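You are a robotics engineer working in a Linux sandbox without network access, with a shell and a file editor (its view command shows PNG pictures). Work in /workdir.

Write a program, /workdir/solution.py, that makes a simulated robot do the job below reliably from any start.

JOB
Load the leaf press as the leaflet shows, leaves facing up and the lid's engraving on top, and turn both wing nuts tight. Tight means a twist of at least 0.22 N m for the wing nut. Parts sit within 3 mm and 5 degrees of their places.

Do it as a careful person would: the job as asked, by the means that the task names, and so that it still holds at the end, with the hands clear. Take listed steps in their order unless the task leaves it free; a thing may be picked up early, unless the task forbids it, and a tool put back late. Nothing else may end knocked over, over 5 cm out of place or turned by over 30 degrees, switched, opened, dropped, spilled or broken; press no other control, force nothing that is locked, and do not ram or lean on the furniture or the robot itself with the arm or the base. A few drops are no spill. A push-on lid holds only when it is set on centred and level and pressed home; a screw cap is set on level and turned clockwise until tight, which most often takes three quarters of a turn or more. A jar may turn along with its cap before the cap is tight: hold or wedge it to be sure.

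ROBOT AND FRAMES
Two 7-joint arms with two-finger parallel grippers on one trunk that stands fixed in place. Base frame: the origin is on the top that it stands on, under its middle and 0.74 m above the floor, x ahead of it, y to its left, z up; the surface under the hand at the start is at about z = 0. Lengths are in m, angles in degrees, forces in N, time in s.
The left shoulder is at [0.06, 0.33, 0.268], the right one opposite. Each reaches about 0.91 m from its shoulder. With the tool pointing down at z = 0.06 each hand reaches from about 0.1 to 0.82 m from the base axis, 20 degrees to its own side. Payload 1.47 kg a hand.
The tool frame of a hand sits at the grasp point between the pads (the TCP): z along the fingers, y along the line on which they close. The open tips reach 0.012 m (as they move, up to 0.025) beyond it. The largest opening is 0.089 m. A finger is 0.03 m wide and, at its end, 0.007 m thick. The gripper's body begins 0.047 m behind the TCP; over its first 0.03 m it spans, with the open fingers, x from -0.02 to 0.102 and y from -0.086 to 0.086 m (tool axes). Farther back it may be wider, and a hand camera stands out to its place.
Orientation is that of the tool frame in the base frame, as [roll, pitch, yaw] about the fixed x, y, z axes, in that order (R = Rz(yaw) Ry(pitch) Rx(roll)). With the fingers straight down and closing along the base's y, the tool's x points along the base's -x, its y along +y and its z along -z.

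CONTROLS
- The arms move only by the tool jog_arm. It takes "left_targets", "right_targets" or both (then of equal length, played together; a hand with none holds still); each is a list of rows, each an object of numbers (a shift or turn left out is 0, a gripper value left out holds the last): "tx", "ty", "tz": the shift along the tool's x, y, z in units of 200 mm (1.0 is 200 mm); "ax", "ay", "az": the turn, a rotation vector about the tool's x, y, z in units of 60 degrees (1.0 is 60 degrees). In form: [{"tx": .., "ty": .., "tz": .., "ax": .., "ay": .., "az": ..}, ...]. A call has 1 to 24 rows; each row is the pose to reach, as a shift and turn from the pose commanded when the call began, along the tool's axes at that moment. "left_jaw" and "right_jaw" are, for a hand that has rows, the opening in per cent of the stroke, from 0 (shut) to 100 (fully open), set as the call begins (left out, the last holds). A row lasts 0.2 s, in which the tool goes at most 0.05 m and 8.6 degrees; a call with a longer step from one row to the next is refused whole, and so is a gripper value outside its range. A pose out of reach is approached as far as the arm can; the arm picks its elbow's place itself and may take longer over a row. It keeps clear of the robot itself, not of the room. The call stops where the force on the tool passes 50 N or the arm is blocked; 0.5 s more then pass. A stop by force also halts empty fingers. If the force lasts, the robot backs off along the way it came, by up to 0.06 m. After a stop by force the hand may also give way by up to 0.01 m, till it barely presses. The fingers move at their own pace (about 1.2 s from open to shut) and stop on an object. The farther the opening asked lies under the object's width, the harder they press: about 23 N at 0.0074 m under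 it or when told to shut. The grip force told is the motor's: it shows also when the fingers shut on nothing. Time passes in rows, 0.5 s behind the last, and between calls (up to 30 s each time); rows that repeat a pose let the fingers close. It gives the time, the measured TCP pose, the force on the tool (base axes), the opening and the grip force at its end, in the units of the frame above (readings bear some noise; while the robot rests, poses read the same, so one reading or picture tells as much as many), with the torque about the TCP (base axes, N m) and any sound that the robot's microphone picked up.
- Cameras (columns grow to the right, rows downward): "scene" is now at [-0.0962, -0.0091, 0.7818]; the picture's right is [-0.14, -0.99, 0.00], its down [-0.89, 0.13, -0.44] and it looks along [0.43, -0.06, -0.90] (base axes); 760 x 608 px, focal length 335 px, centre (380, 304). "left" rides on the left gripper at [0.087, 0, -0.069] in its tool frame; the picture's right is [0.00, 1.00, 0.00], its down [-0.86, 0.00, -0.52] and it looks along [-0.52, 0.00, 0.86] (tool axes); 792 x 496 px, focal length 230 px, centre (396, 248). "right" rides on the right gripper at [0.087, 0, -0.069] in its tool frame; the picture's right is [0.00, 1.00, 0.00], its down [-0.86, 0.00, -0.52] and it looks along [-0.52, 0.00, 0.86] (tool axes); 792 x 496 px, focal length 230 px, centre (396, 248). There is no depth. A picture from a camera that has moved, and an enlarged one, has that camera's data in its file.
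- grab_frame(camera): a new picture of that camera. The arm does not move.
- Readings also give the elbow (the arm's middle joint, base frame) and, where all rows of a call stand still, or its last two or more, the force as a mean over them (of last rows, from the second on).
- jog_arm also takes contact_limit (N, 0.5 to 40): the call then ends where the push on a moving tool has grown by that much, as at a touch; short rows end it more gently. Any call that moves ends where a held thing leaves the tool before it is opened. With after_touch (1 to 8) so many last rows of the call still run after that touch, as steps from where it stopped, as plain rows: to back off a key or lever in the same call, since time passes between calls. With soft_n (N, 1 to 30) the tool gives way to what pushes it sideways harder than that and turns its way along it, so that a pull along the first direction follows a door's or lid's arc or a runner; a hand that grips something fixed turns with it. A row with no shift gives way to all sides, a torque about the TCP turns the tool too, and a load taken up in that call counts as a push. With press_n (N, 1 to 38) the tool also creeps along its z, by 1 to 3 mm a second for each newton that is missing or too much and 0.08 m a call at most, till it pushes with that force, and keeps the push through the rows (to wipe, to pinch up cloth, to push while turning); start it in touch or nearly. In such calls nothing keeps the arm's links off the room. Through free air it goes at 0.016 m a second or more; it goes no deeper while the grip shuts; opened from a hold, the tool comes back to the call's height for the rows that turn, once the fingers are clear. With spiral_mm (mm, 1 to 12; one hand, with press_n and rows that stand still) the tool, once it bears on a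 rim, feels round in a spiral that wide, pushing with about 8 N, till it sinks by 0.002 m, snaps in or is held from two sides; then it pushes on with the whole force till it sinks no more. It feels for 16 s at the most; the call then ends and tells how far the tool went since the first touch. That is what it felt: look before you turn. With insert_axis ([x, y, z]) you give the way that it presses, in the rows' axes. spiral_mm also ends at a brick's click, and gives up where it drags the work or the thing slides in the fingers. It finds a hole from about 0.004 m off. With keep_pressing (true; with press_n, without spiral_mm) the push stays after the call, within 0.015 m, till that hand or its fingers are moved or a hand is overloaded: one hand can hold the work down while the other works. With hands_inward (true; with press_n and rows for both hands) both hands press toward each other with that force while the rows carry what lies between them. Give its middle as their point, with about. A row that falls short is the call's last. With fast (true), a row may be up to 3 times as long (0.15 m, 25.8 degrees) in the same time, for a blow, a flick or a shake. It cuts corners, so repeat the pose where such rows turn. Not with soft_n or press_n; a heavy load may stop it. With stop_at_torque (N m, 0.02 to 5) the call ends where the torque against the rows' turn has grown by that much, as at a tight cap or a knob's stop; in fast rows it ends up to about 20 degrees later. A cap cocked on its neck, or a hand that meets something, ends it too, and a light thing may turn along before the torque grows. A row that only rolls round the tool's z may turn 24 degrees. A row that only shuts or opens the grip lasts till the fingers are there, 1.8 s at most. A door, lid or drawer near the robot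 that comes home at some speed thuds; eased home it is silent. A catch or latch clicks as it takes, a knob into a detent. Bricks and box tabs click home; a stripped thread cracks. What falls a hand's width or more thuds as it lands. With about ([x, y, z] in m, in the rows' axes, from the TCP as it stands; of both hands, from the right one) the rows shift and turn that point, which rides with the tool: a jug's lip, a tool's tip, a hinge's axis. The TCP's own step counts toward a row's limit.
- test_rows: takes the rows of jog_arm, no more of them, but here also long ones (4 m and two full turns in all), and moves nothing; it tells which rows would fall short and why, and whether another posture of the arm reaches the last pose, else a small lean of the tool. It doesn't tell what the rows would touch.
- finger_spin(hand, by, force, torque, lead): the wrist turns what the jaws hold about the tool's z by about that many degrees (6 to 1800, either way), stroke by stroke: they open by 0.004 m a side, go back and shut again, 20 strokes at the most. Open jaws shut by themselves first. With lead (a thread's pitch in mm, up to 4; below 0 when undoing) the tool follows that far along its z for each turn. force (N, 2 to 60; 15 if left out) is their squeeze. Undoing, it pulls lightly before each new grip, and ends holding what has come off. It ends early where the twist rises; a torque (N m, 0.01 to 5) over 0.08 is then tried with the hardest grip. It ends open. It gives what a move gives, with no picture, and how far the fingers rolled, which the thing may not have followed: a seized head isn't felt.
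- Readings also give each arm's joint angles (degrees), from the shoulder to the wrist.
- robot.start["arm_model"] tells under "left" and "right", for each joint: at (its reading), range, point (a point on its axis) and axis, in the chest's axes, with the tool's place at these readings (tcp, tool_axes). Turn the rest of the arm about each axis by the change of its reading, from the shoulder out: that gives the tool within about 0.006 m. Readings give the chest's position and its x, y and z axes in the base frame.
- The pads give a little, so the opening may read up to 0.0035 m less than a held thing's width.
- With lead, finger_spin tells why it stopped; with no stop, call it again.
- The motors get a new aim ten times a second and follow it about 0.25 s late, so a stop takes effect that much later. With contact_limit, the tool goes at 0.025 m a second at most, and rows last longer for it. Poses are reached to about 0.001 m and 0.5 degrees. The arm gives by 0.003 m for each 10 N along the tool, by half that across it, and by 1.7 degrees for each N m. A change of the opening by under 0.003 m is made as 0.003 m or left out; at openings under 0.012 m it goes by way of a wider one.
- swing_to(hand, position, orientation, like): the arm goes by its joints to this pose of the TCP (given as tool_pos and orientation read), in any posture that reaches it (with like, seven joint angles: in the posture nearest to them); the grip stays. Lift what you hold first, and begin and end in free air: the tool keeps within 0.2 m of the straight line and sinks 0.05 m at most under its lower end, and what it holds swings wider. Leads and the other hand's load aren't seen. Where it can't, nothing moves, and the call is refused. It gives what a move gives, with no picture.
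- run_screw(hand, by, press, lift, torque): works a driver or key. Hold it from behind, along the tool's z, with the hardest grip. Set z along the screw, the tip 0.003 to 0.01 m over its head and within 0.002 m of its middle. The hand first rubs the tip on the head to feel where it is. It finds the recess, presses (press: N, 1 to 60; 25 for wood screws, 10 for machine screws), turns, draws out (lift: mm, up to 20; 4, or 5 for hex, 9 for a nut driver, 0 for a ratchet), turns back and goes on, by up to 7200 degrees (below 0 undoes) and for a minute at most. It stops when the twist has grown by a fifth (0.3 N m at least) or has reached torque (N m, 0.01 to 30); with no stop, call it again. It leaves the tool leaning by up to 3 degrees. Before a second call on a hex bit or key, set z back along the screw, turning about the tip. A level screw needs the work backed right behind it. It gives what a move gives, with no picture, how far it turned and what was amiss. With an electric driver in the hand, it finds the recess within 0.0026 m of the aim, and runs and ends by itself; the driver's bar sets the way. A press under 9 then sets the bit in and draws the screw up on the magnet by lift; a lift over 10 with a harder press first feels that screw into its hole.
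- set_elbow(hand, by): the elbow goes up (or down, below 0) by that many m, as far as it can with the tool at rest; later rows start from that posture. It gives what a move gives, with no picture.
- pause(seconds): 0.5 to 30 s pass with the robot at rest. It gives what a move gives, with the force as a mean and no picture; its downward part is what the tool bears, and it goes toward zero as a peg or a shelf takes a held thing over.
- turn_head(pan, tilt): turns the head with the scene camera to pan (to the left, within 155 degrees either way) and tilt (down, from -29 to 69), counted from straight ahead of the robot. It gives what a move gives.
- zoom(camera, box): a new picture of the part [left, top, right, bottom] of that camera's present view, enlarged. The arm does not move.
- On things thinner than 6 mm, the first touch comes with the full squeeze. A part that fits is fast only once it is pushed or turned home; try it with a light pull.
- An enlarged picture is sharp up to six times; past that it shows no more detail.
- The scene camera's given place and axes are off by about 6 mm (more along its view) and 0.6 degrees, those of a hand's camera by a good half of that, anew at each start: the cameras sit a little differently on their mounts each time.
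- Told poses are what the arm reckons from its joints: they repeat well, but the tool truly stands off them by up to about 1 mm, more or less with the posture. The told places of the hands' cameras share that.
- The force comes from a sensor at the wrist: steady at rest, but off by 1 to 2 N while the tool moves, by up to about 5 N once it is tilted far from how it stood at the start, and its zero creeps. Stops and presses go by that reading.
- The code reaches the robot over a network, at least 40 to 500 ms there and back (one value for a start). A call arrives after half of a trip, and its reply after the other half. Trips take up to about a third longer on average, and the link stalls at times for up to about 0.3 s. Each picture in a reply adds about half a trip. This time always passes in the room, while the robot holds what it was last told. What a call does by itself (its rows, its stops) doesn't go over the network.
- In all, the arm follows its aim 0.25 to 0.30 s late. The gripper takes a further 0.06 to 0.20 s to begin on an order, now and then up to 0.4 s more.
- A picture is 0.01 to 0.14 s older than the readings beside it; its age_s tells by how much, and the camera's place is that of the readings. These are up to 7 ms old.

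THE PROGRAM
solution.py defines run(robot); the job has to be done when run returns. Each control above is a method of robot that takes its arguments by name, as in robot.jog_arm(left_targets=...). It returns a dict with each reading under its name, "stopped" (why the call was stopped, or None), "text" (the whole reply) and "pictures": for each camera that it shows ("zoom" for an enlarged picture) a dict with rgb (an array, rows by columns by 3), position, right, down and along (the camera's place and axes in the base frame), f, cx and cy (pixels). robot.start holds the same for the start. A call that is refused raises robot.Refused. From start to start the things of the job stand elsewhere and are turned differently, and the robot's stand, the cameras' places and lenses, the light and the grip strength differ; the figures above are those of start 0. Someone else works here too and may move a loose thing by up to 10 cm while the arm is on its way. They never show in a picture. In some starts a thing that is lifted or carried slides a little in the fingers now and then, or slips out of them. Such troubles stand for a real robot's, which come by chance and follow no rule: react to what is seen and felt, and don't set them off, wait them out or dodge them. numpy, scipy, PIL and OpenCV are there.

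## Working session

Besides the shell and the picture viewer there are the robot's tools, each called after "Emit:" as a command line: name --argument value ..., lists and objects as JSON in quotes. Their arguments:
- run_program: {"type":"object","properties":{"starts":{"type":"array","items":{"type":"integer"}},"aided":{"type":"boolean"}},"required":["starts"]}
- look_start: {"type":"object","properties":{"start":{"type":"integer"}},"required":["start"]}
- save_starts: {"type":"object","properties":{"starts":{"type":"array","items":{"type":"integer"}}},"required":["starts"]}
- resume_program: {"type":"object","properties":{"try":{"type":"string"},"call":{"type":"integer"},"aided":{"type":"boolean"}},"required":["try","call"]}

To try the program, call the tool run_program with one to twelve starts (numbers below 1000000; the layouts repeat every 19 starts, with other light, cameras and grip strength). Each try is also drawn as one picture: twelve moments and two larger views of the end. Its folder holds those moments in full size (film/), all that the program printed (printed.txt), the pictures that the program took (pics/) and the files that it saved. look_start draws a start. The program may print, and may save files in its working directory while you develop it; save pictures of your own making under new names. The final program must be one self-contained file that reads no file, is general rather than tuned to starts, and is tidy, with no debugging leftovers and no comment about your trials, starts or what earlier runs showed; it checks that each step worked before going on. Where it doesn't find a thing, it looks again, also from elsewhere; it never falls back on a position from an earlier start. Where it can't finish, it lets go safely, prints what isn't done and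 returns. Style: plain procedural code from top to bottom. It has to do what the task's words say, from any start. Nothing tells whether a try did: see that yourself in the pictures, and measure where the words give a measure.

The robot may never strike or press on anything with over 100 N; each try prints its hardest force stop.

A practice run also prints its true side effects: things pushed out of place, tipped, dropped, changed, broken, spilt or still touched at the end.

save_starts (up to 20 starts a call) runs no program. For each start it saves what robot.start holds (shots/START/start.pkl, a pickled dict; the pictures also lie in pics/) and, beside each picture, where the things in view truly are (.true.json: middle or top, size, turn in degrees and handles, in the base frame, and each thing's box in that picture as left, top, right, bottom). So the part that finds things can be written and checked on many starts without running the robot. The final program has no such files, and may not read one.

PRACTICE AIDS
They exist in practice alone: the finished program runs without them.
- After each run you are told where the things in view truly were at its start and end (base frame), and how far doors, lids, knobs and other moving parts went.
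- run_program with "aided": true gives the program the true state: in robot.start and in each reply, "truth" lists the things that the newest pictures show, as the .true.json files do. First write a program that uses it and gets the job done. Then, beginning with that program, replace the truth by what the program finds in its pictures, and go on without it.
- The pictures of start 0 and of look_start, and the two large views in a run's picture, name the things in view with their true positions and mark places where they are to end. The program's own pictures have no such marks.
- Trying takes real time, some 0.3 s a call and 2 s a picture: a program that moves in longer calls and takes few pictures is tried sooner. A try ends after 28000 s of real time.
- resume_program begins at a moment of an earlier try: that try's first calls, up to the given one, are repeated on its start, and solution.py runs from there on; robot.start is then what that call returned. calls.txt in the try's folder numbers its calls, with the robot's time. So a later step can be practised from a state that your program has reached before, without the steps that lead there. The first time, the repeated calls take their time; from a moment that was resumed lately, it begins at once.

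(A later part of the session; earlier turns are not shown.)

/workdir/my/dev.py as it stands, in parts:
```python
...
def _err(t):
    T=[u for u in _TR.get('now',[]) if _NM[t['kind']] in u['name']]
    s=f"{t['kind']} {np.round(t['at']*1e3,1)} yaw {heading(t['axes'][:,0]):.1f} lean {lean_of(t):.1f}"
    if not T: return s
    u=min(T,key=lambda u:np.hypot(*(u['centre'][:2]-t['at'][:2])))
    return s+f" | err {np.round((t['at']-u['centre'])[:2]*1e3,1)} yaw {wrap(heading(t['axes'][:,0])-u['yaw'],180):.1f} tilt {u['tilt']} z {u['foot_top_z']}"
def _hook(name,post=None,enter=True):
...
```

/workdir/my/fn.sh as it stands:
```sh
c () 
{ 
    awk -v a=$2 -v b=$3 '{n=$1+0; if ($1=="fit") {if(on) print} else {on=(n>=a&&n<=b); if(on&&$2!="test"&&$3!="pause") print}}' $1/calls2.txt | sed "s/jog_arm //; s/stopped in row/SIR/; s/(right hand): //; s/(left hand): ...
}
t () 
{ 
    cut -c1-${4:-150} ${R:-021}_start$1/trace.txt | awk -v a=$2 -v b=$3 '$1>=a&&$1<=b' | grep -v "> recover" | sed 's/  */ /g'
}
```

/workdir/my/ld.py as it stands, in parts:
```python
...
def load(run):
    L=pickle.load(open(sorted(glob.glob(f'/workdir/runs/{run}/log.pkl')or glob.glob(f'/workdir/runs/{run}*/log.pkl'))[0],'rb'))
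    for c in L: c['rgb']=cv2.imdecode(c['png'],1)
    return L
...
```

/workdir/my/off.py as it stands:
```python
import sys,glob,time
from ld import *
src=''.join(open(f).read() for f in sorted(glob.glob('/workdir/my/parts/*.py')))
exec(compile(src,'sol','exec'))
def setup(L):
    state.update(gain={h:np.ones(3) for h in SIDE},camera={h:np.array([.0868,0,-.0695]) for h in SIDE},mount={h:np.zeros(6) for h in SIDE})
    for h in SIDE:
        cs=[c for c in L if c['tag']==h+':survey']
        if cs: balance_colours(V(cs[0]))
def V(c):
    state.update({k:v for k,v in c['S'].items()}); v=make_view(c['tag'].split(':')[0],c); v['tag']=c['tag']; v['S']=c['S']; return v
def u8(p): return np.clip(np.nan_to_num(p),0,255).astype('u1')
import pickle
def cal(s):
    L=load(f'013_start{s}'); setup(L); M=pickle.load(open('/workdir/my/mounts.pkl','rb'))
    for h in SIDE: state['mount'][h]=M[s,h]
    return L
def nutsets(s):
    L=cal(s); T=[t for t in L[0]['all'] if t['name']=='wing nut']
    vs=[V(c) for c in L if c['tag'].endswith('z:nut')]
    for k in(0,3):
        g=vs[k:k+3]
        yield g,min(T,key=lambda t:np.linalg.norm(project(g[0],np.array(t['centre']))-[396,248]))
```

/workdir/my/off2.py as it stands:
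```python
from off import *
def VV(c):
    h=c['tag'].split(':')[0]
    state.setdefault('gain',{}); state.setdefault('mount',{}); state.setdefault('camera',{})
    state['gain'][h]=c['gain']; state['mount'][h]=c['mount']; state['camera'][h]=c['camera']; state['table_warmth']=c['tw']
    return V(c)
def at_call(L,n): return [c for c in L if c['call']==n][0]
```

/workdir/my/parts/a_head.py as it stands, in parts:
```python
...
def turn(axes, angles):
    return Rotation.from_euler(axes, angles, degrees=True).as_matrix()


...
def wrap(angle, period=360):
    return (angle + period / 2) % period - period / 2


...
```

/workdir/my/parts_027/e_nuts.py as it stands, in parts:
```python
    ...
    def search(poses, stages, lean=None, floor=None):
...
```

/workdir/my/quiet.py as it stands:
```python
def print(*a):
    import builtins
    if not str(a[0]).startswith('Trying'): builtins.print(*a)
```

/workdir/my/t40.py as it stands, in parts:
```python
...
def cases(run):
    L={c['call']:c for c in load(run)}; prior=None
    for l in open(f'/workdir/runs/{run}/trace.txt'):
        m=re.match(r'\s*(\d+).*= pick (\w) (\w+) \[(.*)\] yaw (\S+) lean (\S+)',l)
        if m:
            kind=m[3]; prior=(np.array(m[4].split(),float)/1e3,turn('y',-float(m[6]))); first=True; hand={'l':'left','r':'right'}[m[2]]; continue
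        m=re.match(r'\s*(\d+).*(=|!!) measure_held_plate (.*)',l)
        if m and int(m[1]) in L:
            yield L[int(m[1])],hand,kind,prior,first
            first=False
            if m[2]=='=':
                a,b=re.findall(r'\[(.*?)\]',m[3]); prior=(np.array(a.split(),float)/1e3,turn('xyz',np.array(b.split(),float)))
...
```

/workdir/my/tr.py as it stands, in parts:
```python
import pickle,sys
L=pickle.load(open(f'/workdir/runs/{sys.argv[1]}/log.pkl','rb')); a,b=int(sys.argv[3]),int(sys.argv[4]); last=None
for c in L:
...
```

Emit:
run_program --starts '[38,39,40,43,46,47,50,52,53,54,55,56]' --aided true

```text
start 38: the program ran to its end; ended at 1436 s after 895 calls; force stops 0; side effects: none; picture: runs/031_start38/film.png
truly, at the start (base frame, m): press base middle [0.406, -0.109, 0.041], turned 90.0 degrees; felt pad middle [0.421, 0.1, 0.024], turned -89.0 degrees; red leaf blotter middle [0.327, -0.325, 0.024], turned -89.0 degrees; yellow leaf blotter middle [0.225, 0.098, 0.024], turned -89.0 degrees; green leaf blotter middle [0.425, -0.324, 0.024], turned -89.0 degrees; felt pad middle [0.229, -0.326, 0.024], turned -89.0 degrees; press lid middle [0.323, 0.099, 0.027], turned -89.0 degrees; steel washer middle [0.23, -0.088, 0.02], turned -89.0 degrees; steel washer middle [0.231, -0.14, 0.02], turned -89.0 degrees; wing nut middle [0.345, -0.117, 0.016], turned -36.0 degrees; wing nut middle [0.128, -0.04, 0.007], turned 7.0 degrees; leaf press leaflet middle [0.618, -0.121, 0.133], turned -91.0 degrees; teal project board middle [0.325, -0.113, 0.011], turned -89.0 degrees; letter n block middle [0.4, 0.268, 0.021], turned -84.0 degrees; letter y block middle [0.325, 0.268, 0.021], turned -84.0 degrees; letter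 o block middle [0.4, 0.33, 0.021], turned -95.0 degrees
truly, at the end (base frame, m): press base middle [0.305, -0.112, 0.041], turned 91.0 degrees; felt pad middle [0.304, -0.113, 0.048], turned 90.0 degrees; red leaf blotter middle [0.305, -0.112, 0.032], turned -89.0 degrees; yellow leaf blotter middle [0.305, -0.112, 0.037], turned 90.0 degrees; green leaf blotter middle [0.305, -0.111, 0.042], turned 90.0 degrees; felt pad middle [0.305, -0.112, 0.027], turned -89.0 degrees; press lid middle [0.305, -0.112, 0.057], turned 90.0 degrees; steel washer middle [0.229, -0.088, 0.02], turned -89.0 degrees; steel washer middle [0.23, -0.14, 0.02], turned -91.0 degrees; wing nut middle [0.223, -0.222, 0.016], turned -62.0 degrees; wing nut middle [0.128, -0.04, 0.007], turned 7.0 degrees; teal project board middle [0.325, -0.113, 0.011], turned -89.0 degrees; laundry tub middle [0.282, -0.87, 0.043], turned -90.0 degrees; leaf press leaflet middle [0.618, -0.121, 0.133], turned -91.0 degrees; letter y block middle [0.325, 0.268, 0.021], turned -84.0 degrees; letter h block middle [0.25, 0.268, 0.021], turned -95.0 degrees
DONE

start 39: the program ran to its end; ended at 1129 s after 637 calls; force stops 0; side effects: none; picture: runs/031_start39/film.png
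truly, at the start (base frame, m): press base middle [0.322, -0.189, 0.041], turned -89.0 degrees; felt pad middle [0.408, 0.024, 0.024], turned -89.0 degrees; red leaf blotter middle [0.314, -0.401, 0.024], turned -89.0 degrees; yellow leaf blotter middle [0.212, 0.022, 0.024], turned -89.0 degrees; green leaf blotter middle [0.412, -0.4, 0.024], turned -89.0 degrees; felt pad middle [0.216, -0.402, 0.024], turned -89.0 degrees; press lid middle [0.31, 0.023, 0.027], turned -89.0 degrees; steel washer middle [0.216, -0.164, 0.02], turned -89.0 degrees; steel washer middle [0.217, -0.216, 0.02], turned -89.0 degrees; wing nut middle [0.395, -0.165, 0.016], turned 127.0 degrees; wing nut middle [0.181, -0.278, 0.016], turned -25.0 degrees; leaf press leaflet middle [0.589, -0.23, 0.133], turned -88.0 degrees; letter n block middle [0.4, 0.168, 0.021], turned -84.0 degrees; letter y block middle [0.325, 0.168, 0.021], turned -84.0 degrees; teal project board middle [0.312, -0.189, 0.011], turned -89.0 degrees; letter o block middle [0.4, 0.23, 0.021], turned -95.0 degrees
truly, at the end (base frame, m): press base middle [0.322, -0.189, 0.041], turned -89.0 degrees; felt pad middle [0.408, 0.024, 0.024], turned -89.0 degrees; red leaf blotter middle [0.274, -0.198, 0.023], turned 90.0 degrees; yellow leaf blotter middle [0.212, 0.022, 0.024], turned -89.0 degrees; green leaf blotter middle [0.412, -0.4, 0.024], turned -89.0 degrees; felt pad middle [0.321, -0.188, 0.027], turned 90.0 degrees; press lid middle [0.31, 0.023, 0.027], turned -89.0 degrees; steel washer middle [0.216, -0.164, 0.02], turned -89.0 degrees; steel washer middle [0.217, -0.216, 0.02], turned -89.0 degrees; wing nut middle [0.396, -0.167, 0.016], turned 127.0 degrees; wing nut middle [0.179, -0.277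, 0.016], turned -25.0 degrees; letter a block middle [0.325, 0.49, 0.021], turned -90.0 degrees; iron chase middle [0.335, 0.36, 0.023], turned -90.0 degrees; thumb nut middle [0.25, 0.49, 0.017], turned 90.0 degrees; locking bar middle [0.207, 0.36, 0.023], turned 0.0 degrees; blue project board middle [0.325, 0.36, 0.005], turned -90.0 degrees
Stopped can't find the red

start 40: the program ran to its end; ended at 2325 s after 1294 calls; force stops 0; side effects: none; picture: runs/031_start40/film.png
truly, at the start (base frame, m): press base middle [0.117, -0.138, 0.032], turned 80.0 degrees; felt pad middle [0.423, 0.137, 0.024], turned -90.0 degrees; red leaf blotter middle [0.325, -0.287, 0.024], turned -90.0 degrees; yellow leaf blotter middle [0.227, 0.137, 0.024], turned -90.0 degrees; green leaf blotter middle [0.423, -0.287, 0.024], turned -90.0 degrees; felt pad middle [0.227, -0.287, 0.024], turned -90.0 degrees; press lid middle [0.325, 0.137, 0.027], turned -90.0 degrees; steel washer middle [0.23, -0.049, 0.02], turned -90.0 degrees; steel washer middle [0.23, -0.101, 0.02], turned -90.0 degrees; wing nut middle [0.466, 0.015, 0.016], turned -177.0 degrees; wing nut middle [0.483, -0.061, 0.008], turned 15.0 degrees; leaf press leaflet middle [0.614, -0.075, 0.133], turned -90.0 degrees; teal project board middle [0.325, -0.075, 0.011], turned -90.0 degrees; letter n block middle [0.4, 0.268, 0.021], turned -84.0 degrees; letter y block middle [0.325, 0.268, 0.021], turned -84.0 degrees; letter o block middle [0.4, 0.33, 0.021], turned -95.0 degrees
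truly, at the end (base frame, m): press base middle [0.345, -0.073, 0.041], turned 90.0 degrees; felt pad middle [0.353, -0.054, 0.069], turned -90.0 degrees; red leaf blotter middle [0.346, -0.073, 0.033], turned -90.0 degrees; yellow leaf blotter middle [0.345, -0.074, 0.038], turned 90.0 degrees; green leaf blotter middle [0.345, -0.073, 0.043], turned 90.0 degrees; felt pad middle [0.345, -0.074, 0.027], turned -90.0 degrees; press lid middle [0.335, 0.144, 0.027], turned -73.0 degrees; steel washer middle [0.23, -0.049, 0.02], turned -92.0 degrees; steel washer middle [0.231, -0.1, 0.02], turned -91.0 degrees; wing nut middle [0.503, 0.013, 0.007], turned 134.0 degrees; wing nut middle [0.504, -0.055, 0.007], turned 54.0 degrees; teal project board middle [0.325, -0.074, 0.011], turned -90.0 degrees; leaf press leaflet middle [0.614, -0.075, 0.133], turned -90.0 degrees; iron chase middle [0.335, 0.46, 0.023], turned -90.0 degrees; green leaf block middle [0.325, 0.33, 0.021], turned -84.0 degrees; locking bar middle [0.207, 0.46, 0.023], turned 0.0 degrees
Stopped neither hand can get at the felt

start 43: the program ran to its end; ended at 1342 s after 814 calls; force stops 0; side effects: none; picture: runs/031_start43/film.png
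truly, at the start (base frame, m): press base middle [0.322, -0.209, 0.041], turned -97.0 degrees; felt pad middle [0.435, -0.009, 0.024], turned -97.0 degrees; red leaf blotter middle [0.285, -0.418, 0.024], turned -97.0 degrees; yellow leaf blotter middle [0.241, 0.015, 0.024], turned -97.0 degrees; green leaf blotter middle [0.383, -0.43, 0.024], turned -97.0 degrees; felt pad middle [0.188, -0.405, 0.024], turned -97.0 degrees; press lid middle [0.338, 0.003, 0.027], turned -97.0 degrees; steel washer middle [0.221, -0.17, 0.02], turned -97.0 degrees; steel washer middle [0.214, -0.221, 0.02], turned -97.0 degrees; wing nut middle [0.255, -0.117, 0.016], turned 113.0 degrees; wing nut middle [0.474, -0.167, 0.008], turned -172.0 degrees; letter n block middle [0.4, 0.168, 0.021], turned -84.0 degrees; leaf press leaflet middle [0.618, -0.196, 0.133], turned -89.0 degrees; letter y block middle [0.325, 0.168, 0.021], turned -84.0 degrees; teal project board middle [0.312, -0.207, 0.011], turned -97.0 degrees; letter h block middle [0.25, 0.168, 0.021], turned -95.0 degrees
truly, at the end (base frame, m): press base middle [0.322, -0.208, 0.041], turned -97.0 degrees; felt pad middle [0.322, -0.208, 0.048], turned 83.0 degrees; red leaf blotter middle [0.321, -0.208, 0.032], turned 83.0 degrees; yellow leaf blotter middle [0.322, -0.209, 0.037], turned -97.0 degrees; green leaf blotter middle [0.322, -0.208, 0.042], turned -97.0 degrees; felt pad middle [0.321, -0.208, 0.027], turned -97.0 degrees; press lid middle [0.322, -0.208, 0.057], turned -97.0 degrees; steel washer middle [0.221, -0.17, 0.02], turned -97.0 degrees; steel washer middle [0.214, -0.221, 0.02], turned -97.0 degrees; wing nut middle [0.256, -0.118, 0.016], turned 113.0 degrees; wing nut middle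 [0.475, -0.167, 0.008], turned -171.0 degrees; teal project board middle [0.312, -0.207, 0.011], turned -97.0 degrees; leaf press leaflet middle [0.618, -0.196, 0.133], turned -89.0 degrees; laundry tub middle [0.282, -0.97, 0.043], turned -90.0 degrees; letter y block middle [0.325, 0.168, 0.021], turned -84.0 degrees; letter h block middle [0.25, 0.168, 0.021], turned -95.0 degrees
DONE

start 46: the program ran to its end; ended at 1394 s after 814 calls; force stops 0; side effects: none; picture: runs/031_start46/film.png
truly, at the start (base frame, m): press base middle [0.363, -0.124, 0.041], turned -98.0 degrees; felt pad middle [0.405, 0.087, 0.024], turned -86.0 degrees; red leaf blotter middle [0.336, -0.343, 0.024], turned -86.0 degrees; yellow leaf blotter middle [0.21, 0.074, 0.024], turned -86.0 degrees; green leaf blotter middle [0.434, -0.336, 0.024], turned -86.0 degrees; felt pad middle [0.238, -0.349, 0.024], turned -86.0 degrees; press lid middle [0.308, 0.08, 0.027], turned -86.0 degrees; steel washer middle [0.225, -0.112, 0.02], turned -86.0 degrees; steel washer middle [0.229, -0.164, 0.02], turned -86.0 degrees; wing nut middle [0.168, -0.214, 0.01], turned -30.0 degrees; wing nut middle [0.467, -0.165, 0.015], turned -115.0 degrees; leaf press leaflet middle [0.61, -0.067, 0.133], turned -91.0 degrees; teal project board middle [0.322, -0.131, 0.011], turned -86.0 degrees; letter n block middle [0.4, 0.268, 0.021], turned -84.0 degrees; letter y block middle [0.325, 0.268, 0.021], turned -84.0 degrees; letter o block middle [0.4, 0.33, 0.021], turned -95.0 degrees
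truly, at the end (base frame, m): press base middle [0.342, -0.128, 0.041], turned -86.0 degrees; felt pad middle [0.342, -0.128, 0.048], turned -86.0 degrees; red leaf blotter middle [0.342, -0.128, 0.032], turned -86.0 degrees; yellow leaf blotter middle [0.342, -0.128, 0.037], turned -86.0 degrees; green leaf blotter middle [0.342, -0.128, 0.042], turned -86.0 degrees; felt pad middle [0.342, -0.128, 0.027], turned 94.0 degrees; press lid middle [0.342, -0.129, 0.057], turned 94.0 degrees; steel washer middle [0.225, -0.112, 0.02], turned -86.0 degrees; steel washer middle [0.229, -0.164, 0.02], turned -86.0 degrees; wing nut middle [0.167, -0.214, 0.009], turned -29.0 degrees; wing nut middle [0.467, -0.165, 0.015], turned -115.0 degrees; teal project board middle [0.322, -0.131, 0.011], turned -86.0 degrees; laundry tub middle [0.282, -0.87, 0.043], turned -90.0 degrees; leaf press leaflet middle [0.61, -0.067, 0.133], turned -91.0 degrees; letter y block middle [0.325, 0.268, 0.021], turned -84.0 degrees; letter n block middle [0.4, 0.268, 0.021], turned -84.0 degrees
DONE

start 47: the program ran to its end; ended at 516 s after 314 calls; force stops 0; side effects: press base is still touched; picture: runs/031_start47/film.png
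truly, at the start (base frame, m): press base middle [0.361, -0.146, 0.041], turned 178.0 degrees; felt pad middle [0.423, 0.087, 0.024], turned -90.0 degrees; red leaf blotter middle [0.325, -0.337, 0.024], turned -90.0 degrees; yellow leaf blotter middle [0.227, 0.087, 0.024], turned -90.0 degrees; green leaf blotter middle [0.423, -0.337, 0.024], turned -90.0 degrees; felt pad middle [0.227, -0.337, 0.024], turned -90.0 degrees; press lid middle [0.325, 0.087, 0.027], turned -90.0 degrees; steel washer middle [0.23, -0.099, 0.02], turned -90.0 degrees; steel washer middle [0.23, -0.151, 0.02], turned -90.0 degrees; wing nut middle [0.151, 0.045, 0.007], turned -4.0 degrees; wing nut middle [0.486, -0.114, 0.007], turned 118.0 degrees; leaf press leaflet middle [0.614, -0.125, 0.133], turned -90.0 degrees; letter n block middle [0.4, 0.218, 0.021], turned -84.0 degrees; teal project board middle [0.325, -0.125, 0.011], turned -90.0 degrees; letter y block middle [0.325, 0.218, 0.021], turned -84.0 degrees; letter o block middle [0.4, 0.28, 0.021], turned -95.0 degrees
truly, at the end (base frame, m): press base middle [0.354, -0.123, 0.041], turned -90.0 degrees; felt pad middle [0.423, 0.087, 0.024], turned -90.0 degrees; red leaf blotter middle [0.325, -0.337, 0.024], turned -90.0 degrees; yellow leaf blotter middle [0.227, 0.087, 0.024], turned -90.0 degrees; green leaf blotter middle [0.423, -0.337, 0.024], turned -90.0 degrees; felt pad middle [0.284, -0.107, 0.012], turned -91.0 degrees; press lid middle [0.325, 0.087, 0.027], turned -90.0 degrees; steel washer middle [0.23, -0.099, 0.02], turned -90.0 degrees; steel washer middle [0.23, -0.151, 0.02], turned -90.0 degrees; wing nut middle [0.151, 0.045, 0.007], turned -4.0 degrees; wing nut middle [0.487, -0.115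, 0.006], turned 118.0 degrees; teal project board middle [0.325, -0.125, 0.011], turned -90.0 degrees; leaf press leaflet middle [0.614, -0.125, 0.133], turned -90.0 degrees; iron chase middle [0.335, 0.41, 0.023], turned -90.0 degrees; letter h block middle [0.25, 0.218, 0.021], turned -95.0 degrees; letter y block middle [0.325, 0.218, 0.021], turned -84.0 degrees
Stopped the fingers don't get down round the felt

start 50: the program ran to its end; ended at 1352 s after 764 calls; force stops 0; side effects: none; picture: runs/031_start50/film.png
truly, at the start (base frame, m): press base middle [0.404, -0.135, 0.041], turned -22.0 degrees; felt pad middle [0.433, 0.115, 0.024], turned -90.0 degrees; red leaf blotter middle [0.333, -0.309, 0.024], turned -90.0 degrees; yellow leaf blotter middle [0.237, 0.116, 0.024], turned -90.0 degrees; green leaf blotter middle [0.431, -0.309, 0.024], turned -90.0 degrees; felt pad middle [0.235, -0.308, 0.024], turned -90.0 degrees; press lid middle [0.335, 0.115, 0.027], turned -90.0 degrees; steel washer middle [0.239, -0.07, 0.02], turned -90.0 degrees; steel washer middle [0.239, -0.122, 0.02], turned -90.0 degrees; wing nut middle [0.148, -0.063, 0.007], turned 174.0 degrees; wing nut middle [0.139, -0.161, 0.007], turned -35.0 degrees; leaf press leaflet middle [0.613, -0.12, 0.133], turned -90.0 degrees; teal project board middle [0.334, -0.097, 0.011], turned -90.0 degrees; letter n block middle [0.4, 0.268, 0.021], turned -84.0 degrees; letter y block middle [0.325, 0.268, 0.021], turned -84.0 degrees; letter o block middle [0.4, 0.33, 0.021], turned -95.0 degrees
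truly, at the end (base frame, m): press base middle [0.355, -0.098, 0.041], turned -91.0 degrees; felt pad middle [0.433, 0.115, 0.024], turned -90.0 degrees; red leaf blotter middle [0.355, -0.098, 0.033], turned 89.0 degrees; yellow leaf blotter middle [0.312, -0.097, 0.027], turned -91.0 degrees; green leaf blotter middle [0.431, -0.309, 0.024], turned -90.0 degrees; felt pad middle [0.355, -0.099, 0.027], turned -91.0 degrees; press lid middle [0.335, 0.115, 0.027], turned -90.0 degrees; steel washer middle [0.239, -0.07, 0.02], turned -90.0 degrees; steel washer middle [0.239, -0.122, 0.02], turned -90.0 degrees; wing nut middle [0.148, -0.063, 0.007], turned 174.0 degrees; wing nut middle [0.139, -0.161, 0.007], turned -35.0 degrees; iron chase middle [0.335, 0.46, 0.023], turned -90.0 degrees; green leaf block middle [0.325, 0.33, 0.021], turned -84.0 degrees; locking bar middle [0.207, 0.46, 0.023], turned 0.0 degrees; thumb nut middle [0.25, 0.33, 0.017], turned 90.0 degrees; blue project board middle [0.325, 0.46, 0.005], turned -90.0 degrees
Stopped can't find the yellow

start 52: the program ran to its end; ended at 1060 s after 654 calls; force stops 0; side effects: none; picture: runs/031_start52/film.png
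truly, at the start (base frame, m): press base middle [0.339, -0.107, 0.041], turned -90.0 degrees; felt pad middle [0.425, 0.105, 0.024], turned -90.0 degrees; red leaf blotter middle [0.33, -0.319, 0.024], turned -90.0 degrees; yellow leaf blotter middle [0.229, 0.104, 0.024], turned -90.0 degrees; green leaf blotter middle [0.428, -0.319, 0.024], turned -90.0 degrees; felt pad middle [0.232, -0.32, 0.024], turned -90.0 degrees; press lid middle [0.327, 0.105, 0.027], turned -90.0 degrees; steel washer middle [0.233, -0.082, 0.02], turned -90.0 degrees; steel washer middle [0.234, -0.134, 0.02], turned -90.0 degrees; wing nut middle [0.465, -0.165, 0.016], turned 49.0 degrees; wing nut middle [0.17, -0.306, 0.008], turned -69.0 degrees; leaf press leaflet middle [0.614, -0.075, 0.133], turned -90.0 degrees; teal project board middle [0.329, -0.107, 0.011], turned -90.0 degrees; letter n block middle [0.4, 0.268, 0.021], turned -84.0 degrees
truly, at the end (base frame, m): press base middle [0.339, -0.107, 0.041], turned -90.0 degrees; felt pad middle [0.425, 0.105, 0.024], turned -90.0 degrees; red leaf blotter middle [0.286, -0.129, 0.022], turned -90.0 degrees; yellow leaf blotter middle [0.229, 0.104, 0.024], turned -90.0 degrees; green leaf blotter middle [0.428, -0.319, 0.024], turned -90.0 degrees; felt pad middle [0.339, -0.108, 0.027], turned -90.0 degrees; press lid middle [0.327, 0.105, 0.027], turned -90.0 degrees; steel washer middle [0.233, -0.082, 0.02], turned -90.0 degrees; steel washer middle [0.234, -0.134, 0.02], turned -90.0 degrees; wing nut middle [0.464, -0.166, 0.016], turned 49.0 degrees; wing nut middle [0.17, -0.306, 0.008], turned -69.0 degrees; iron chase middle [0.335, 0.46, 0.023], turned -90.0 degrees; green leaf block middle [0.325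, 0.33, 0.021], turned -84.0 degrees; locking bar middle [0.207, 0.46, 0.023], turned 0.0 degrees; thumb nut middle [0.25, 0.33, 0.017], turned 90.0 degrees; blue project board middle [0.325, 0.46, 0.005], turned -90.0 degrees
Stopped can't find the red

start 53: the program ran to its end; ended at 793 s after 502 calls; force stops 0; side effects: none; picture: runs/031_start53/film.png
truly, at the start (base frame, m): press base middle [0.376, -0.162, 0.041], turned -172.0 degrees; felt pad middle [0.437, 0.091, 0.024], turned -96.0 degrees; red leaf blotter middle [0.293, -0.32, 0.024], turned -96.0 degrees; yellow leaf blotter middle [0.242, 0.112, 0.024], turned -96.0 degrees; green leaf blotter middle [0.391, -0.331, 0.024], turned -96.0 degrees; felt pad middle [0.196, -0.309, 0.024], turned -96.0 degrees; press lid middle [0.34, 0.101, 0.027], turned -96.0 degrees; steel washer middle [0.225, -0.073, 0.02], turned -96.0 degrees; steel washer middle [0.219, -0.125, 0.02], turned -96.0 degrees; wing nut middle [0.375, -0.015, 0.016], turned -20.0 degrees; wing nut middle [0.365, -0.049, 0.016], turned 178.0 degrees; leaf press leaflet middle [0.62, -0.091, 0.133], turned -89.0 degrees; teal project board middle [0.316, -0.109, 0.011], turned -96.0 degrees; letter n block middle [0.4, 0.268, 0.021], turned -84.0 degrees; letter y block middle [0.325, 0.268, 0.021], turned -84.0 degrees; letter o block middle [0.4, 0.33, 0.021], turned -95.0 degrees
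truly, at the end (base frame, m): press base middle [0.297, -0.106, 0.041], turned -96.0 degrees; felt pad middle [0.437, 0.091, 0.024], turned -96.0 degrees; red leaf blotter middle [0.303, -0.192, 0.055], turned -96.0 degrees; yellow leaf blotter middle [0.242, 0.112, 0.024], turned -96.0 degrees; green leaf blotter middle [0.391, -0.331, 0.024], turned -96.0 degrees; felt pad middle [0.297, -0.106, 0.027], turned -96.0 degrees; press lid middle [0.34, 0.101, 0.027], turned -96.0 degrees; steel washer middle [0.225, -0.073, 0.02], turned -96.0 degrees; steel washer middle [0.219, -0.125, 0.02], turned -96.0 degrees; wing nut middle [0.373, -0.015, 0.016], turned -20.0 degrees; wing nut middle [0.445, -0.073, 0.015], turned 76.0 degrees; teal project board middle [0.316, -0.109, 0.011], turned -96.0 degrees; iron chase middle [0.335, 0.46, 0.023], turned -90.0 degrees; green leaf block middle [0.325, 0.33, 0.021], turned -84.0 degrees; locking bar middle [0.207, 0.46, 0.023], turned 0.0 degrees; thumb nut middle [0.25, 0.33, 0.017], turned 90.0 degrees
Stopped the red isn't where it was

start 54: the program ran to its end; ended at 1241 s after 700 calls; force stops 0; side effects: none; picture: runs/031_start54/film.png
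truly, at the start (base frame, m): press base middle [0.121, -0.133, 0.032], turned 85.0 degrees; felt pad middle [0.423, 0.137, 0.024], turned -90.0 degrees; red leaf blotter middle [0.325, -0.287, 0.024], turned -90.0 degrees; yellow leaf blotter middle [0.227, 0.137, 0.024], turned -90.0 degrees; green leaf blotter middle [0.423, -0.287, 0.024], turned -90.0 degrees; felt pad middle [0.227, -0.287, 0.024], turned -90.0 degrees; press lid middle [0.325, 0.137, 0.027], turned -90.0 degrees; steel washer middle [0.23, -0.049, 0.02], turned -90.0 degrees; steel washer middle [0.23, -0.101, 0.02], turned -90.0 degrees; wing nut middle [0.491, -0.195, 0.006], turned 70.0 degrees; wing nut middle [0.392, -0.108, 0.016], turned 24.0 degrees; leaf press leaflet middle [0.614, -0.075, 0.133], turned -90.0 degrees; teal project board middle [0.325, -0.075, 0.011], turned -90.0 degrees; letter n block middle [0.4, 0.268, 0.021], turned -84.0 degrees; letter y block middle [0.325, 0.268, 0.021], turned -84.0 degrees
truly, at the end (base frame, m): press base middle [0.325, -0.073, 0.041], turned 90.0 degrees; felt pad middle [0.423, 0.137, 0.024], turned -90.0 degrees; red leaf blotter middle [0.326, -0.074, 0.033], turned -90.0 degrees; yellow leaf blotter middle [0.325, -0.074, 0.038], turned -90.0 degrees; green leaf blotter middle [0.316, -0.089, 0.065], turned -90.0 degrees; felt pad middle [0.326, -0.074, 0.027], turned -90.0 degrees; press lid middle [0.325, 0.137, 0.027], turned -90.0 degrees; steel washer middle [0.23, -0.049, 0.02], turned -90.0 degrees; steel washer middle [0.23, -0.101, 0.02], turned -90.0 degrees; wing nut middle [0.491, -0.195, 0.006], turned 70.0 degrees; wing nut middle [0.391, -0.109, 0.016], turned 24.0 degrees; teal project board middle [0.325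, -0.075, 0.011], turned -90.0 degrees; iron chase middle [0.335, 0.46, 0.023], turned -90.0 degrees; green leaf block middle [0.325, 0.33, 0.021], turned -84.0 degrees; leaf press leaflet middle [0.614, -0.075, 0.133], turned -90.0 degrees; locking bar middle [0.207, 0.46, 0.023], turned 0.0 degrees
Stopped the green isn't where it was

start 55: the program ran to its end; ended at 622 s after 406 calls; force stops 0; side effects: none; picture: runs/031_start55/film.png
truly, at the start (base frame, m): press base middle [0.4, -0.261, 0.041], turned -45.0 degrees; felt pad middle [0.443, -0.07, 0.024], turned -89.0 degrees; red leaf blotter middle [0.349, -0.495, 0.024], turned -89.0 degrees; yellow leaf blotter middle [0.247, -0.072, 0.024], turned -89.0 degrees; green leaf blotter middle [0.447, -0.494, 0.024], turned -89.0 degrees; felt pad middle [0.251, -0.496, 0.024], turned -89.0 degrees; press lid middle [0.345, -0.071, 0.027], turned -89.0 degrees; steel washer middle [0.252, -0.258, 0.02], turned -89.0 degrees; steel washer middle [0.252, -0.31, 0.02], turned -89.0 degrees; wing nut middle [0.144, -0.451, 0.007], turned 143.0 degrees; wing nut middle [0.143, -0.515, 0.007], turned -30.0 degrees; letter n block middle [0.4, 0.068, 0.021], turned -84.0 degrees; letter y block middle [0.325, 0.068, 0.021], turned -84.0 degrees; letter o block middle [0.4, 0.13, 0.021], turned -95.0 degrees; leaf press leaflet middle [0.619, -0.274, 0.133], turned -91.0 degrees; green leaf block middle [0.325, 0.13, 0.021], turned -84.0 degrees
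truly, at the end (base frame, m): press base middle [0.368, -0.282, 0.041], turned -89.0 degrees; felt pad middle [0.443, -0.07, 0.024], turned -89.0 degrees; red leaf blotter middle [0.349, -0.495, 0.024], turned -89.0 degrees; yellow leaf blotter middle [0.247, -0.072, 0.024], turned -89.0 degrees; green leaf blotter middle [0.447, -0.494, 0.024], turned -89.0 degrees; felt pad middle [0.357, -0.328, 0.051], turned 78.0 degrees; press lid middle [0.345, -0.071, 0.027], turned -89.0 degrees; steel washer middle [0.252, -0.258, 0.02], turned -89.0 degrees; steel washer middle [0.252, -0.31, 0.02], turned -89.0 degrees; wing nut middle [0.144, -0.451, 0.007], turned 143.0 degrees; wing nut middle [0.143, -0.515, 0.007], turned -30.0 degrees; teal project board middle [0.347, -0.283, 0.011], turned -89.0 degrees; leaf press leaflet middle [0.619, -0.274, 0.133], turned -91.0 degrees; letter a block middle [0.325, 0.39, 0.021], turned -90.0 degrees; thumb nut middle [0.25, 0.39, 0.017], turned 90.0 degrees; letter k block middle [0.4, 0.39, 0.021], turned -95.0 degrees
Stopped the felt isn't where it was

start 56: the program ran to its end; ended at 1733 s after 910 calls; force stops 0; side effects: none; picture: runs/031_start56/film.png
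truly, at the start (base frame, m): press base middle [0.349, -0.153, 0.041], turned 152.0 degrees; felt pad middle [0.383, 0.034, 0.024], turned -91.0 degrees; red leaf blotter middle [0.277, -0.388, 0.024], turned -91.0 degrees; yellow leaf blotter middle [0.187, 0.037, 0.024], turned -91.0 degrees; green leaf blotter middle [0.375, -0.39, 0.024], turned -91.0 degrees; felt pad middle [0.179, -0.387, 0.024], turned -91.0 degrees; press lid middle [0.285, 0.036, 0.027], turned -91.0 degrees; steel washer middle [0.187, -0.149, 0.02], turned -91.0 degrees; steel washer middle [0.186, -0.201, 0.02], turned -91.0 degrees; wing nut middle [0.309, -0.26, 0.016], turned -66.0 degrees; wing nut middle [0.109, -0.231, 0.007], turned -140.0 degrees; leaf press leaflet middle [0.561, -0.141, 0.133], turned -89.0 degrees; letter n block middle [0.35, 0.218, 0.021], turned -84.0 degrees; teal project board middle [0.281, -0.176, 0.011], turned -91.0 degrees; letter y block middle [0.275, 0.218, 0.021], turned -84.0 degrees; letter o block middle [0.35, 0.28, 0.021], turned -95.0 degrees
truly, at the end (base frame, m): press base middle [0.301, -0.175, 0.041], turned 89.0 degrees; felt pad middle [0.301, -0.176, 0.048], turned -91.0 degrees; red leaf blotter middle [0.301, -0.176, 0.032], turned -91.0 degrees; yellow leaf blotter middle [0.301, -0.176, 0.037], turned -91.0 degrees; green leaf blotter middle [0.301, -0.174, 0.042], turned 89.0 degrees; felt pad middle [0.301, -0.175, 0.027], turned -91.0 degrees; press lid middle [0.301, -0.175, 0.057], turned -91.0 degrees; steel washer middle [0.187, -0.149, 0.02], turned -91.0 degrees; steel washer middle [0.186, -0.201, 0.02], turned -91.0 degrees; wing nut middle [0.197, -0.095, 0.016], turned 30.0 degrees; wing nut middle [0.109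, -0.231, 0.007], turned -140.0 degrees; teal project board middle [0.281, -0.176, 0.011], turned -91.0 degrees; leaf press leaflet middle [0.561, -0.141, 0.133], turned -89.0 degrees; laundry tub middle [0.232, -0.92, 0.043], turned -90.0 degrees; letter y block middle [0.275, 0.218, 0.021], turned -84.0 degrees; letter n block middle [0.35, 0.218, 0.021], turned -84.0 degrees
DONE
```

```bash
cd /workdir/my; cat > t43.py <<'E'
from off2 import *
import re,sys
for run in sorted(glob.glob('/workdir/runs/%s_start*'%sys.argv[1])):
    L=pickle.load(open(run+'/log.pkl','rb')); T=open(run+'/trace.txt').read().split('\n')
    for i,l in enumerate(T):
        m=re.match(r'\s*(\d+).*DROPPED (\w+) (.*?) \[(.*)\]',l)
        if not m: continue
        n=int(m[1]); at=np.array(m[4].split(),float)/1e3; c=[c for c in L if c['call']>n][0]
        t=min([t for t in c['truth'] if m[2] in t['name']],key=lambda t:np.hypot(*(t['centre'][:2]-at[:2]))+(t['centre'][2]>0.026 and t['tilt']==0 and np.hypot(*(np.array(t['centre'][:2])-[b for b in c['truth'] if 'base' in b['name']][0]['centre'][:2]))<0.003 and t['centre'][2]<0.03)*0.1); b=[t for t in c['truth'] if 'base' in t['name']][0]
        ax=turn('z',b['yaw']); rel=(np.array(t['centre'])-b['centre'])@ax
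        j=next((k for k in range(i+1,len(T)) if 'DROPPED' in T[k] or 'END' in T[k]))
        seg=T[i+1:j]; ev=[re.sub(r'.*(!! \w+|> (?=push|slide|move_pl))','',s).strip()[:22] for s in seg if re.search(r'!!|> push|> slide|> move_pl',s) and 'dropped' not in s]
        print(run[-2:],n,m[2],m[3],'| al %d ac %d yaw %d tilt %d z %s |'%(abs(rel[0])*1e3,abs(rel[1])*1e3,wrap(t['yaw']-b['yaw'],180),t['tilt'],np.round(np.array(t['foot_top_z'])*1e3).astype(int).tolist()),'; '.join(ev[:5]),'FAIL' if len(ev)>6 else '')
E
python t43.py 031
```

```text
38 174 felt hover | al 11 ac 39 yaw 0 tilt 158 z [9, 35] | slide_press base felt; push_plate felt; slide_press base felt; move_plate felt right; no place for the felt  
38 340 red row 3/17 | al 212 ac 21 yaw 3 tilt 0 z [21, 26] |  
38 417 yellow row 4/17 | al 214 ac 83 yaw 1 tilt 0 z [21, 26] | the left arm was stopp; slide_press base yello; move_plate yellow righ; move_plate base right 
38 590 green row 14/17 | al 52 ac 39 yaw -1 tilt 49 z [9, 53] | slide_press base green; move_plate green right 
38 718 felt row 4/17 | al 211 ac 117 yaw 0 tilt 0 z [21, 27] |  
38 789 lid row 15/17 | al 30 ac 0 yaw 0 tilt 10 z [51, 94] | move_plate lid right 
39 113 felt hover | al 22 ac 5 yaw -2 tilt 21 z [24, 95] | move_plate felt right 
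39 235 red hover | al 8 ac 48 yaw -1 tilt 154 z [9, 37] | can't find the red; can't find the red; can't find the red; can't find the red; can't find the red FAIL
40 277 felt row 5/21 | al 203 ac 124 yaw -22 tilt 0 z [21, 27] |  
40 351 red row 11/17 | al 118 ac 19 yaw 14 tilt 6 z [17, 42] | move_plate red right 
40 459 yellow row 11/18 | al 100 ac 54 yaw 5 tilt 43 z [9, 50] | slide_press base yello; push_plate yellow; push_plate yellow; push_plate yellow; the yellow doesn't com FAIL
40 944 green hover | al 26 ac 6 yaw 1 tilt 15 z [40, 90] | move_plate green right 
40 1079 felt hover | al 19 ac 8 yaw 0 tilt 57 z [45, 94] | slide_press base felt; push_plate felt; neither hand can get a; slide_press base felt; push_plate felt FAIL
43 106 felt row 8/17 | al 182 ac 75 yaw 0 tilt 17 z [9, 30] | push_plate felt; push_plate felt; push_plate felt; push_plate felt; the felt doesn't come  
43 280 red row 6/23 | al 211 ac 10 yaw 2 tilt 0 z [21, 26] |  
43 359 yellow row 17/18 | al 29 ac 0 yaw 1 tilt 17 z [35, 93] | move_plate yellow righ 
43 483 green row 13/24 | al 136 ac 41 yaw 76 tilt 10 z [9, 30] | move_plate green right 
43 580 felt hover | al 20 ac 0 yaw 0 tilt 0 z [73, 79] | move_plate felt right 
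43 711 lid row 12/17 | al 113 ac 7 yaw -3 tilt 28 z [9, 106] | move_plate lid right 
46 111 felt hover | al 25 ac 1 yaw 0 tilt 22 z [24, 96] | move_plate felt right 
46 226 red row 7/21 | al 197 ac 11 yaw 30 tilt 0 z [21, 26] |  
46 309 yellow row 4/19 | al 173 ac 178 yaw 11 tilt 0 z [21, 26] |  
46 390 green hover | al 0 ac 0 yaw 0 tilt 14 z [40, 85] | move_plate green right 
46 518 felt row 7/16 | al 164 ac 14 yaw 7 tilt 8 z [21, 53] | move_plate felt left 
46 638 lid row 12/17 | al 89 ac 40 yaw -6 tilt 65 z [9, 63] | slide_press base lid; move_plate lid right; the right arm was stop; move_plate base right 
47 150 felt hover | al 17 ac 45 yaw 1 tilt 161 z [9, 32] | slide_press base felt; push_plate felt; slide_press base felt; move_plate felt right; the fingers don't get  FAIL
50 157 felt row 6/20 | al 194 ac 111 yaw -1 tilt 0 z [21, 27] |  
50 236 red row 15/17 | al 28 ac 0 yaw 1 tilt 19 z [30, 95] | move_plate red right 
50 362 yellow hover | al 0 ac 43 yaw 0 tilt 145 z [9, 44] | can't find the yellow; can't find the yellow; can't find the yellow; can't find the yellow; can't find the yellow FAIL
52 126 felt row 16/20 | al 26 ac 28 yaw -3 tilt 4 z [22, 32] | move_plate felt right 
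52 252 red hover | al 21 ac 53 yaw 0 tilt 157 z [9, 35] | can't find the red; can't find the red; can't find the red; can't find the red; can't find the red FAIL
53 178 felt row 5/20 | al 190 ac 69 yaw 0 tilt 0 z [21, 27] | the left arm was stopp 
53 300 red row 12/17 | al 84 ac 14 yaw 0 tilt 62 z [29, 81] | the red isn't where it; the red isn't where it; the red isn't where it; the red isn't where it; the red isn't where it FAIL
54 165 felt row 4/20 | al 212 ac 98 yaw 1 tilt 0 z [21, 27] |  
54 245 red row 5/17 | al 202 ac 0 yaw 0 tilt 0 z [21, 26] |  
54 330 yellow row 5/18 | al 204 ac 96 yaw 1 tilt 0 z [21, 26] |  
54 422 green hover | al 16 ac 9 yaw 0 tilt 63 z [40, 90] | the green isn't where ; the green isn't where ; the green isn't where ; the green isn't where ; the green isn't where  FAIL
55 136 felt row 19/21 | al 45 ac 11 yaw -13 tilt 64 z [24, 77] | the felt isn't where i; the felt isn't where i; the felt isn't where i; the felt isn't where i; the felt isn't where i FAIL
56 167 felt hover | al 19 ac 41 yaw 1 tilt 159 z [9, 35] | slide_press base felt; push_plate felt; slide_press base felt; move_plate felt right; no place for the felt  FAIL
56 348 red row 16/29 | al 192 ac 62 yaw 63 tilt 3 z [20, 36] | the right arm was stop; slide_press base red; move_plate red right; move_plate base right 
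56 541 yellow row 4/18 | al 212 ac 117 yaw -1 tilt 0 z [21, 26] |  
56 616 green row 13/28 | al 253 ac 28 yaw 30 tilt 0 z [21, 26] |  
56 696 felt row 12/16 | al 0 ac 0 yaw 0 tilt 180 z [24, 30] | move_plate felt right 
56 805 lid row 16/17 | al 28 ac 2 yaw 1 tilt 10 z [51, 94] | move_plate lid right 
```

```bash
cd /workdir/runs; . ../my/fn.sh; R=031; f(){ grep -v "fit_lean\|find_bolt\|> load_l\|measure_held\|sightings\|low_carry"; }; echo 43; t 43 106 275 140 | f | head -24; echo 47; t 47 150 999 140 | f | head -24; echo 38; t 38 174 300 140 | f | head -24
```

```text
43
 106 168.1 DROPPED felt row 8/17 [ 269. -326. 113.]
 106 168.1 !! load_layer dropped
 134 219.1 = examine ? felt [ 224.9 -381.8 22.2] yaw 83.1 lean 17.3 | err [-0.1 -0.8] yaw 0.1 tilt 17 z [0.009, 0.03]
 134 219.1 > push_plate felt
 134 219.1 = pushes right 13 {(4, 36, 0): 13.6, (-4, -36, 0): 9.5}
 154 264.8 = examine ? felt [ 224.2 -418.7 22. ] yaw 84.6 lean 15.8 | err [ 0.2 -0.7] yaw -0.4 tilt 16 z [0.009, 0.029]
 154 264.8 > push_plate felt
 154 264.8 = pushes right 12 {(3, 36, 0): 12.7, (-3, -36, 0): 10.5}
 175 312.7 = examine ? felt [ 224.8 -427.6 21.8] yaw 85.5 lean 12.9 | err [-0.2 -0.6] yaw 0.5 tilt 13 z [0.009, 0.029]
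 175 312.7 > push_plate felt
 175 312.7 = pushes right 12 {(3, 36, 0): 12.7, (-3, -36, 0): 10.4}
 195 357.7 = examine ? felt [ 227.4 -435.5 21.1] yaw 87.9 lean 12.0 | err [ 0.4 -0.5] yaw -0.1 tilt 12 z [0.009, 0.029]
 195 357.7 > push_plate felt
 195 357.7 = pushes right 10 {(1, 36, 0): 12.7, (-2, -48, 0): 4.4}
 202 381.7 !! plan_plate_pick the felt doesn't come free
 209 393.6 = examine ? felt [ 226.7 -475.8 15. ] yaw 88.0 lean 0.0 | err [-0.3 0.2] yaw 0.0 tilt 0 z [0.009, 0.015]
 210 393.6 = plan_plate_pick right fair False cost 3.3 o 0.068
 210 393.6 > move_plate felt right
 215 409.8 STOP stopped in row 1 (right hand): the held thing left the tool; the commanded pose is now the measured one
 216 410.9 = pick r felt [-60.2 -0. 16.3] yaw 88 lean 0 o 0.0505 g 3.3
 229 431.3 = examine ? felt [ 187.1 -405.1 27. ] yaw 82.9 lean 0.0 | err [-0.9 -0.1] yaw -0.1 tilt 0 z [0.021, 0.027]
 238 441.0 = examine r base [ 321.2 -208.7 24. ] yaw 82.8 lean 0.0 | err [-0.8 0.3] yaw -0.2 tilt 0 z [0.009, 0.073]
 245 455.1 = pick r felt [ 0.9 0. 18.7] yaw -97 lean 12 o 0.0499 g 2.7
 254 468.3 = slip_over_bolts at [ 0.2 0.7 -8.6]
47
 150 231.9 DROPPED felt hover [ 342. -107. 94.]
 150 231.9 !! load_layer dropped
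 178 274.9 = examine ? felt [ 297.2 -107.6 23.4] yaw 90.6 lean 18.3 | err [-1.8 -0.6] yaw -0.4 tilt 161 z [0.009, 0.032]
 178 274.9 > slide_press base felt
 178 274.9 = slide_press False
 178 274.9 > push_plate felt
 178 274.9 = pushes right 12 {(0, -36, 0): 14.8, (-24, 0, 0): 4.0}
 190 301.7 = examine ? felt [ 290.3 -107.5 15. ] yaw 90.2 lean 0.0 | err [-0.7 -0.5] yaw 0.2 tilt 180 z [0.009, 0.015]
 190 301.7 > slide_press base felt
 198 317.1 = pick r base [-1.2 0. 11.7] yaw -90 lean 0 o 0.0539 g 16.0
 201 321.2 = slide_press True
 206 326.4 = examine ? felt [ 283.4 -107.3 15. ] yaw 89.3 lean 0.0 | err [-0.6 -0.3] yaw 0.3 tilt 180 z [0.009, 0.015]
 207 326.4 > move_plate felt right
 212 339.9 !! pick the fingers don't get down round the felt
 222 357.9 = examine ? felt [ 283.3 -107.1 15. ] yaw 89.4 lean 0.0 | err [-0.7 -0.1] yaw 0.4 tilt 180 z [0.009, 0.015]
 229 361.9 = examine r base [ 353.1 -123.5 24. ] yaw 90.2 lean 0.0 | err [-0.9 -0.5] yaw 0.2 tilt 0 z [0.009, 0.073]
 234 372.9 !! pick the fingers don't get down round the felt
 243 388.9 = examine ? felt [ 283.3 -107.3 15. ] yaw 89.4 lean 0.0 | err [-0.7 -0.3] yaw 0.4 tilt 180 z [0.009, 0.015]
 251 404.7 !! pick the fingers don't get down round the felt
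 261 423.2 = examine ? felt [ 283.5 -107.3 15. ] yaw 89.4 lean 0.0 | err [-0.5 -0.3] yaw 0.4 tilt 180 z [0.009, 0.015]
 262 423.2 = plan_plate_pick right fair True cost 6.7 o 0.061
 267 433.4 !! pick the fingers don't get down round the felt
 276 449.6 = examine ? felt [ 283.2 -107.5 15. ] yaw 89.3 lean 0.0 | err [-0.8 -0.5] yaw 0.3 tilt 180 z [0.009, 0.015]
 282 459.8 !! pick the fingers don't get down round the felt
38
 174 263.0 DROPPED felt hover [ 354. -100. 85.]
 174 263.0 !! load_layer dropped
 201 306.6 = examine ? felt [ 386.6 -100.6 24.5] yaw 90.0 lean 22.5 | err [1.6 0.4] yaw -0.0 tilt 158 z [0.009, 0.035]
 201 306.6 > slide_press base felt
 201 306.6 = slide_press False
 201 306.6 > push_plate felt
 201 306.6 = pushes right 18 {(0, -36, 0): 16.2, (0, 18, 0): 12.3, (30, 0, 0): 4.3}
 216 340.2 = examine ? felt [ 400. -101.7 15. ] yaw 90.2 lean 0.0 | err [-0. -0.7] yaw 0.2 tilt 180 z [0.009, 0.015]
 216 340.2 > slide_press base felt
 225 358.2 = pick r base [-0.6 0. 14.2] yaw -90 lean 0 o 0.0541 g 16.5
 228 364.1 = slide_press True
 233 369.6 = examine ? felt [ 400.1 -101.5 15. ] yaw 90.2 lean 0.0 | err [ 0.1 -0.5] yaw 0.2 tilt 180 z [0.009, 0.015]
 234 369.6 > move_plate felt right
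 242 386.2 = pick r felt [ 0. -0. 18.4] yaw -90 lean 0 o 0.0502 g 3.1
 244 386.2 = first_in_reach right none of 2
 244 386.2 !! move_plate no place for the felt is in reach
 268 425.9 = fit_nut score 157 nut [ 261.2 -185.4 15.7] yaw 28.9 lean 88.6 | err [ 0.2 -0.4] yaw -0.1 tilt 90 z [0.004, 0.027]
 268 425.9 = examine ? nut [ 261.2 -185.4 15.7] yaw 28.9 lean 88.6 | err [ 0.2 -0.4] yaw -0.1 tilt 90 z [0.004, 0.027]
 268 425.9 > move_nut nut
 275 443.1 = pick r nut [ 8.8 -0. 19.6] yaw -196 lean 0 o 0.0116 g 28.0
 276 443.1 = first_in_reach right cost 0.2 crowd 0.7 of 141
 288 462.5 = examine ? felt [ 399.9 -101.1 15. ] yaw 89.9 lean 0.0 | err [-0.1 -0.1] yaw -0.1 tilt 180 z [0.009, 0.015]
 295 466.7 = examine r base [ 306.3 -113.4 24. ] yaw 90.2 lean 0.0 | err [ 0.3 -0.4] yaw 0.2 tilt 0 z [0.009, 0.073]
```

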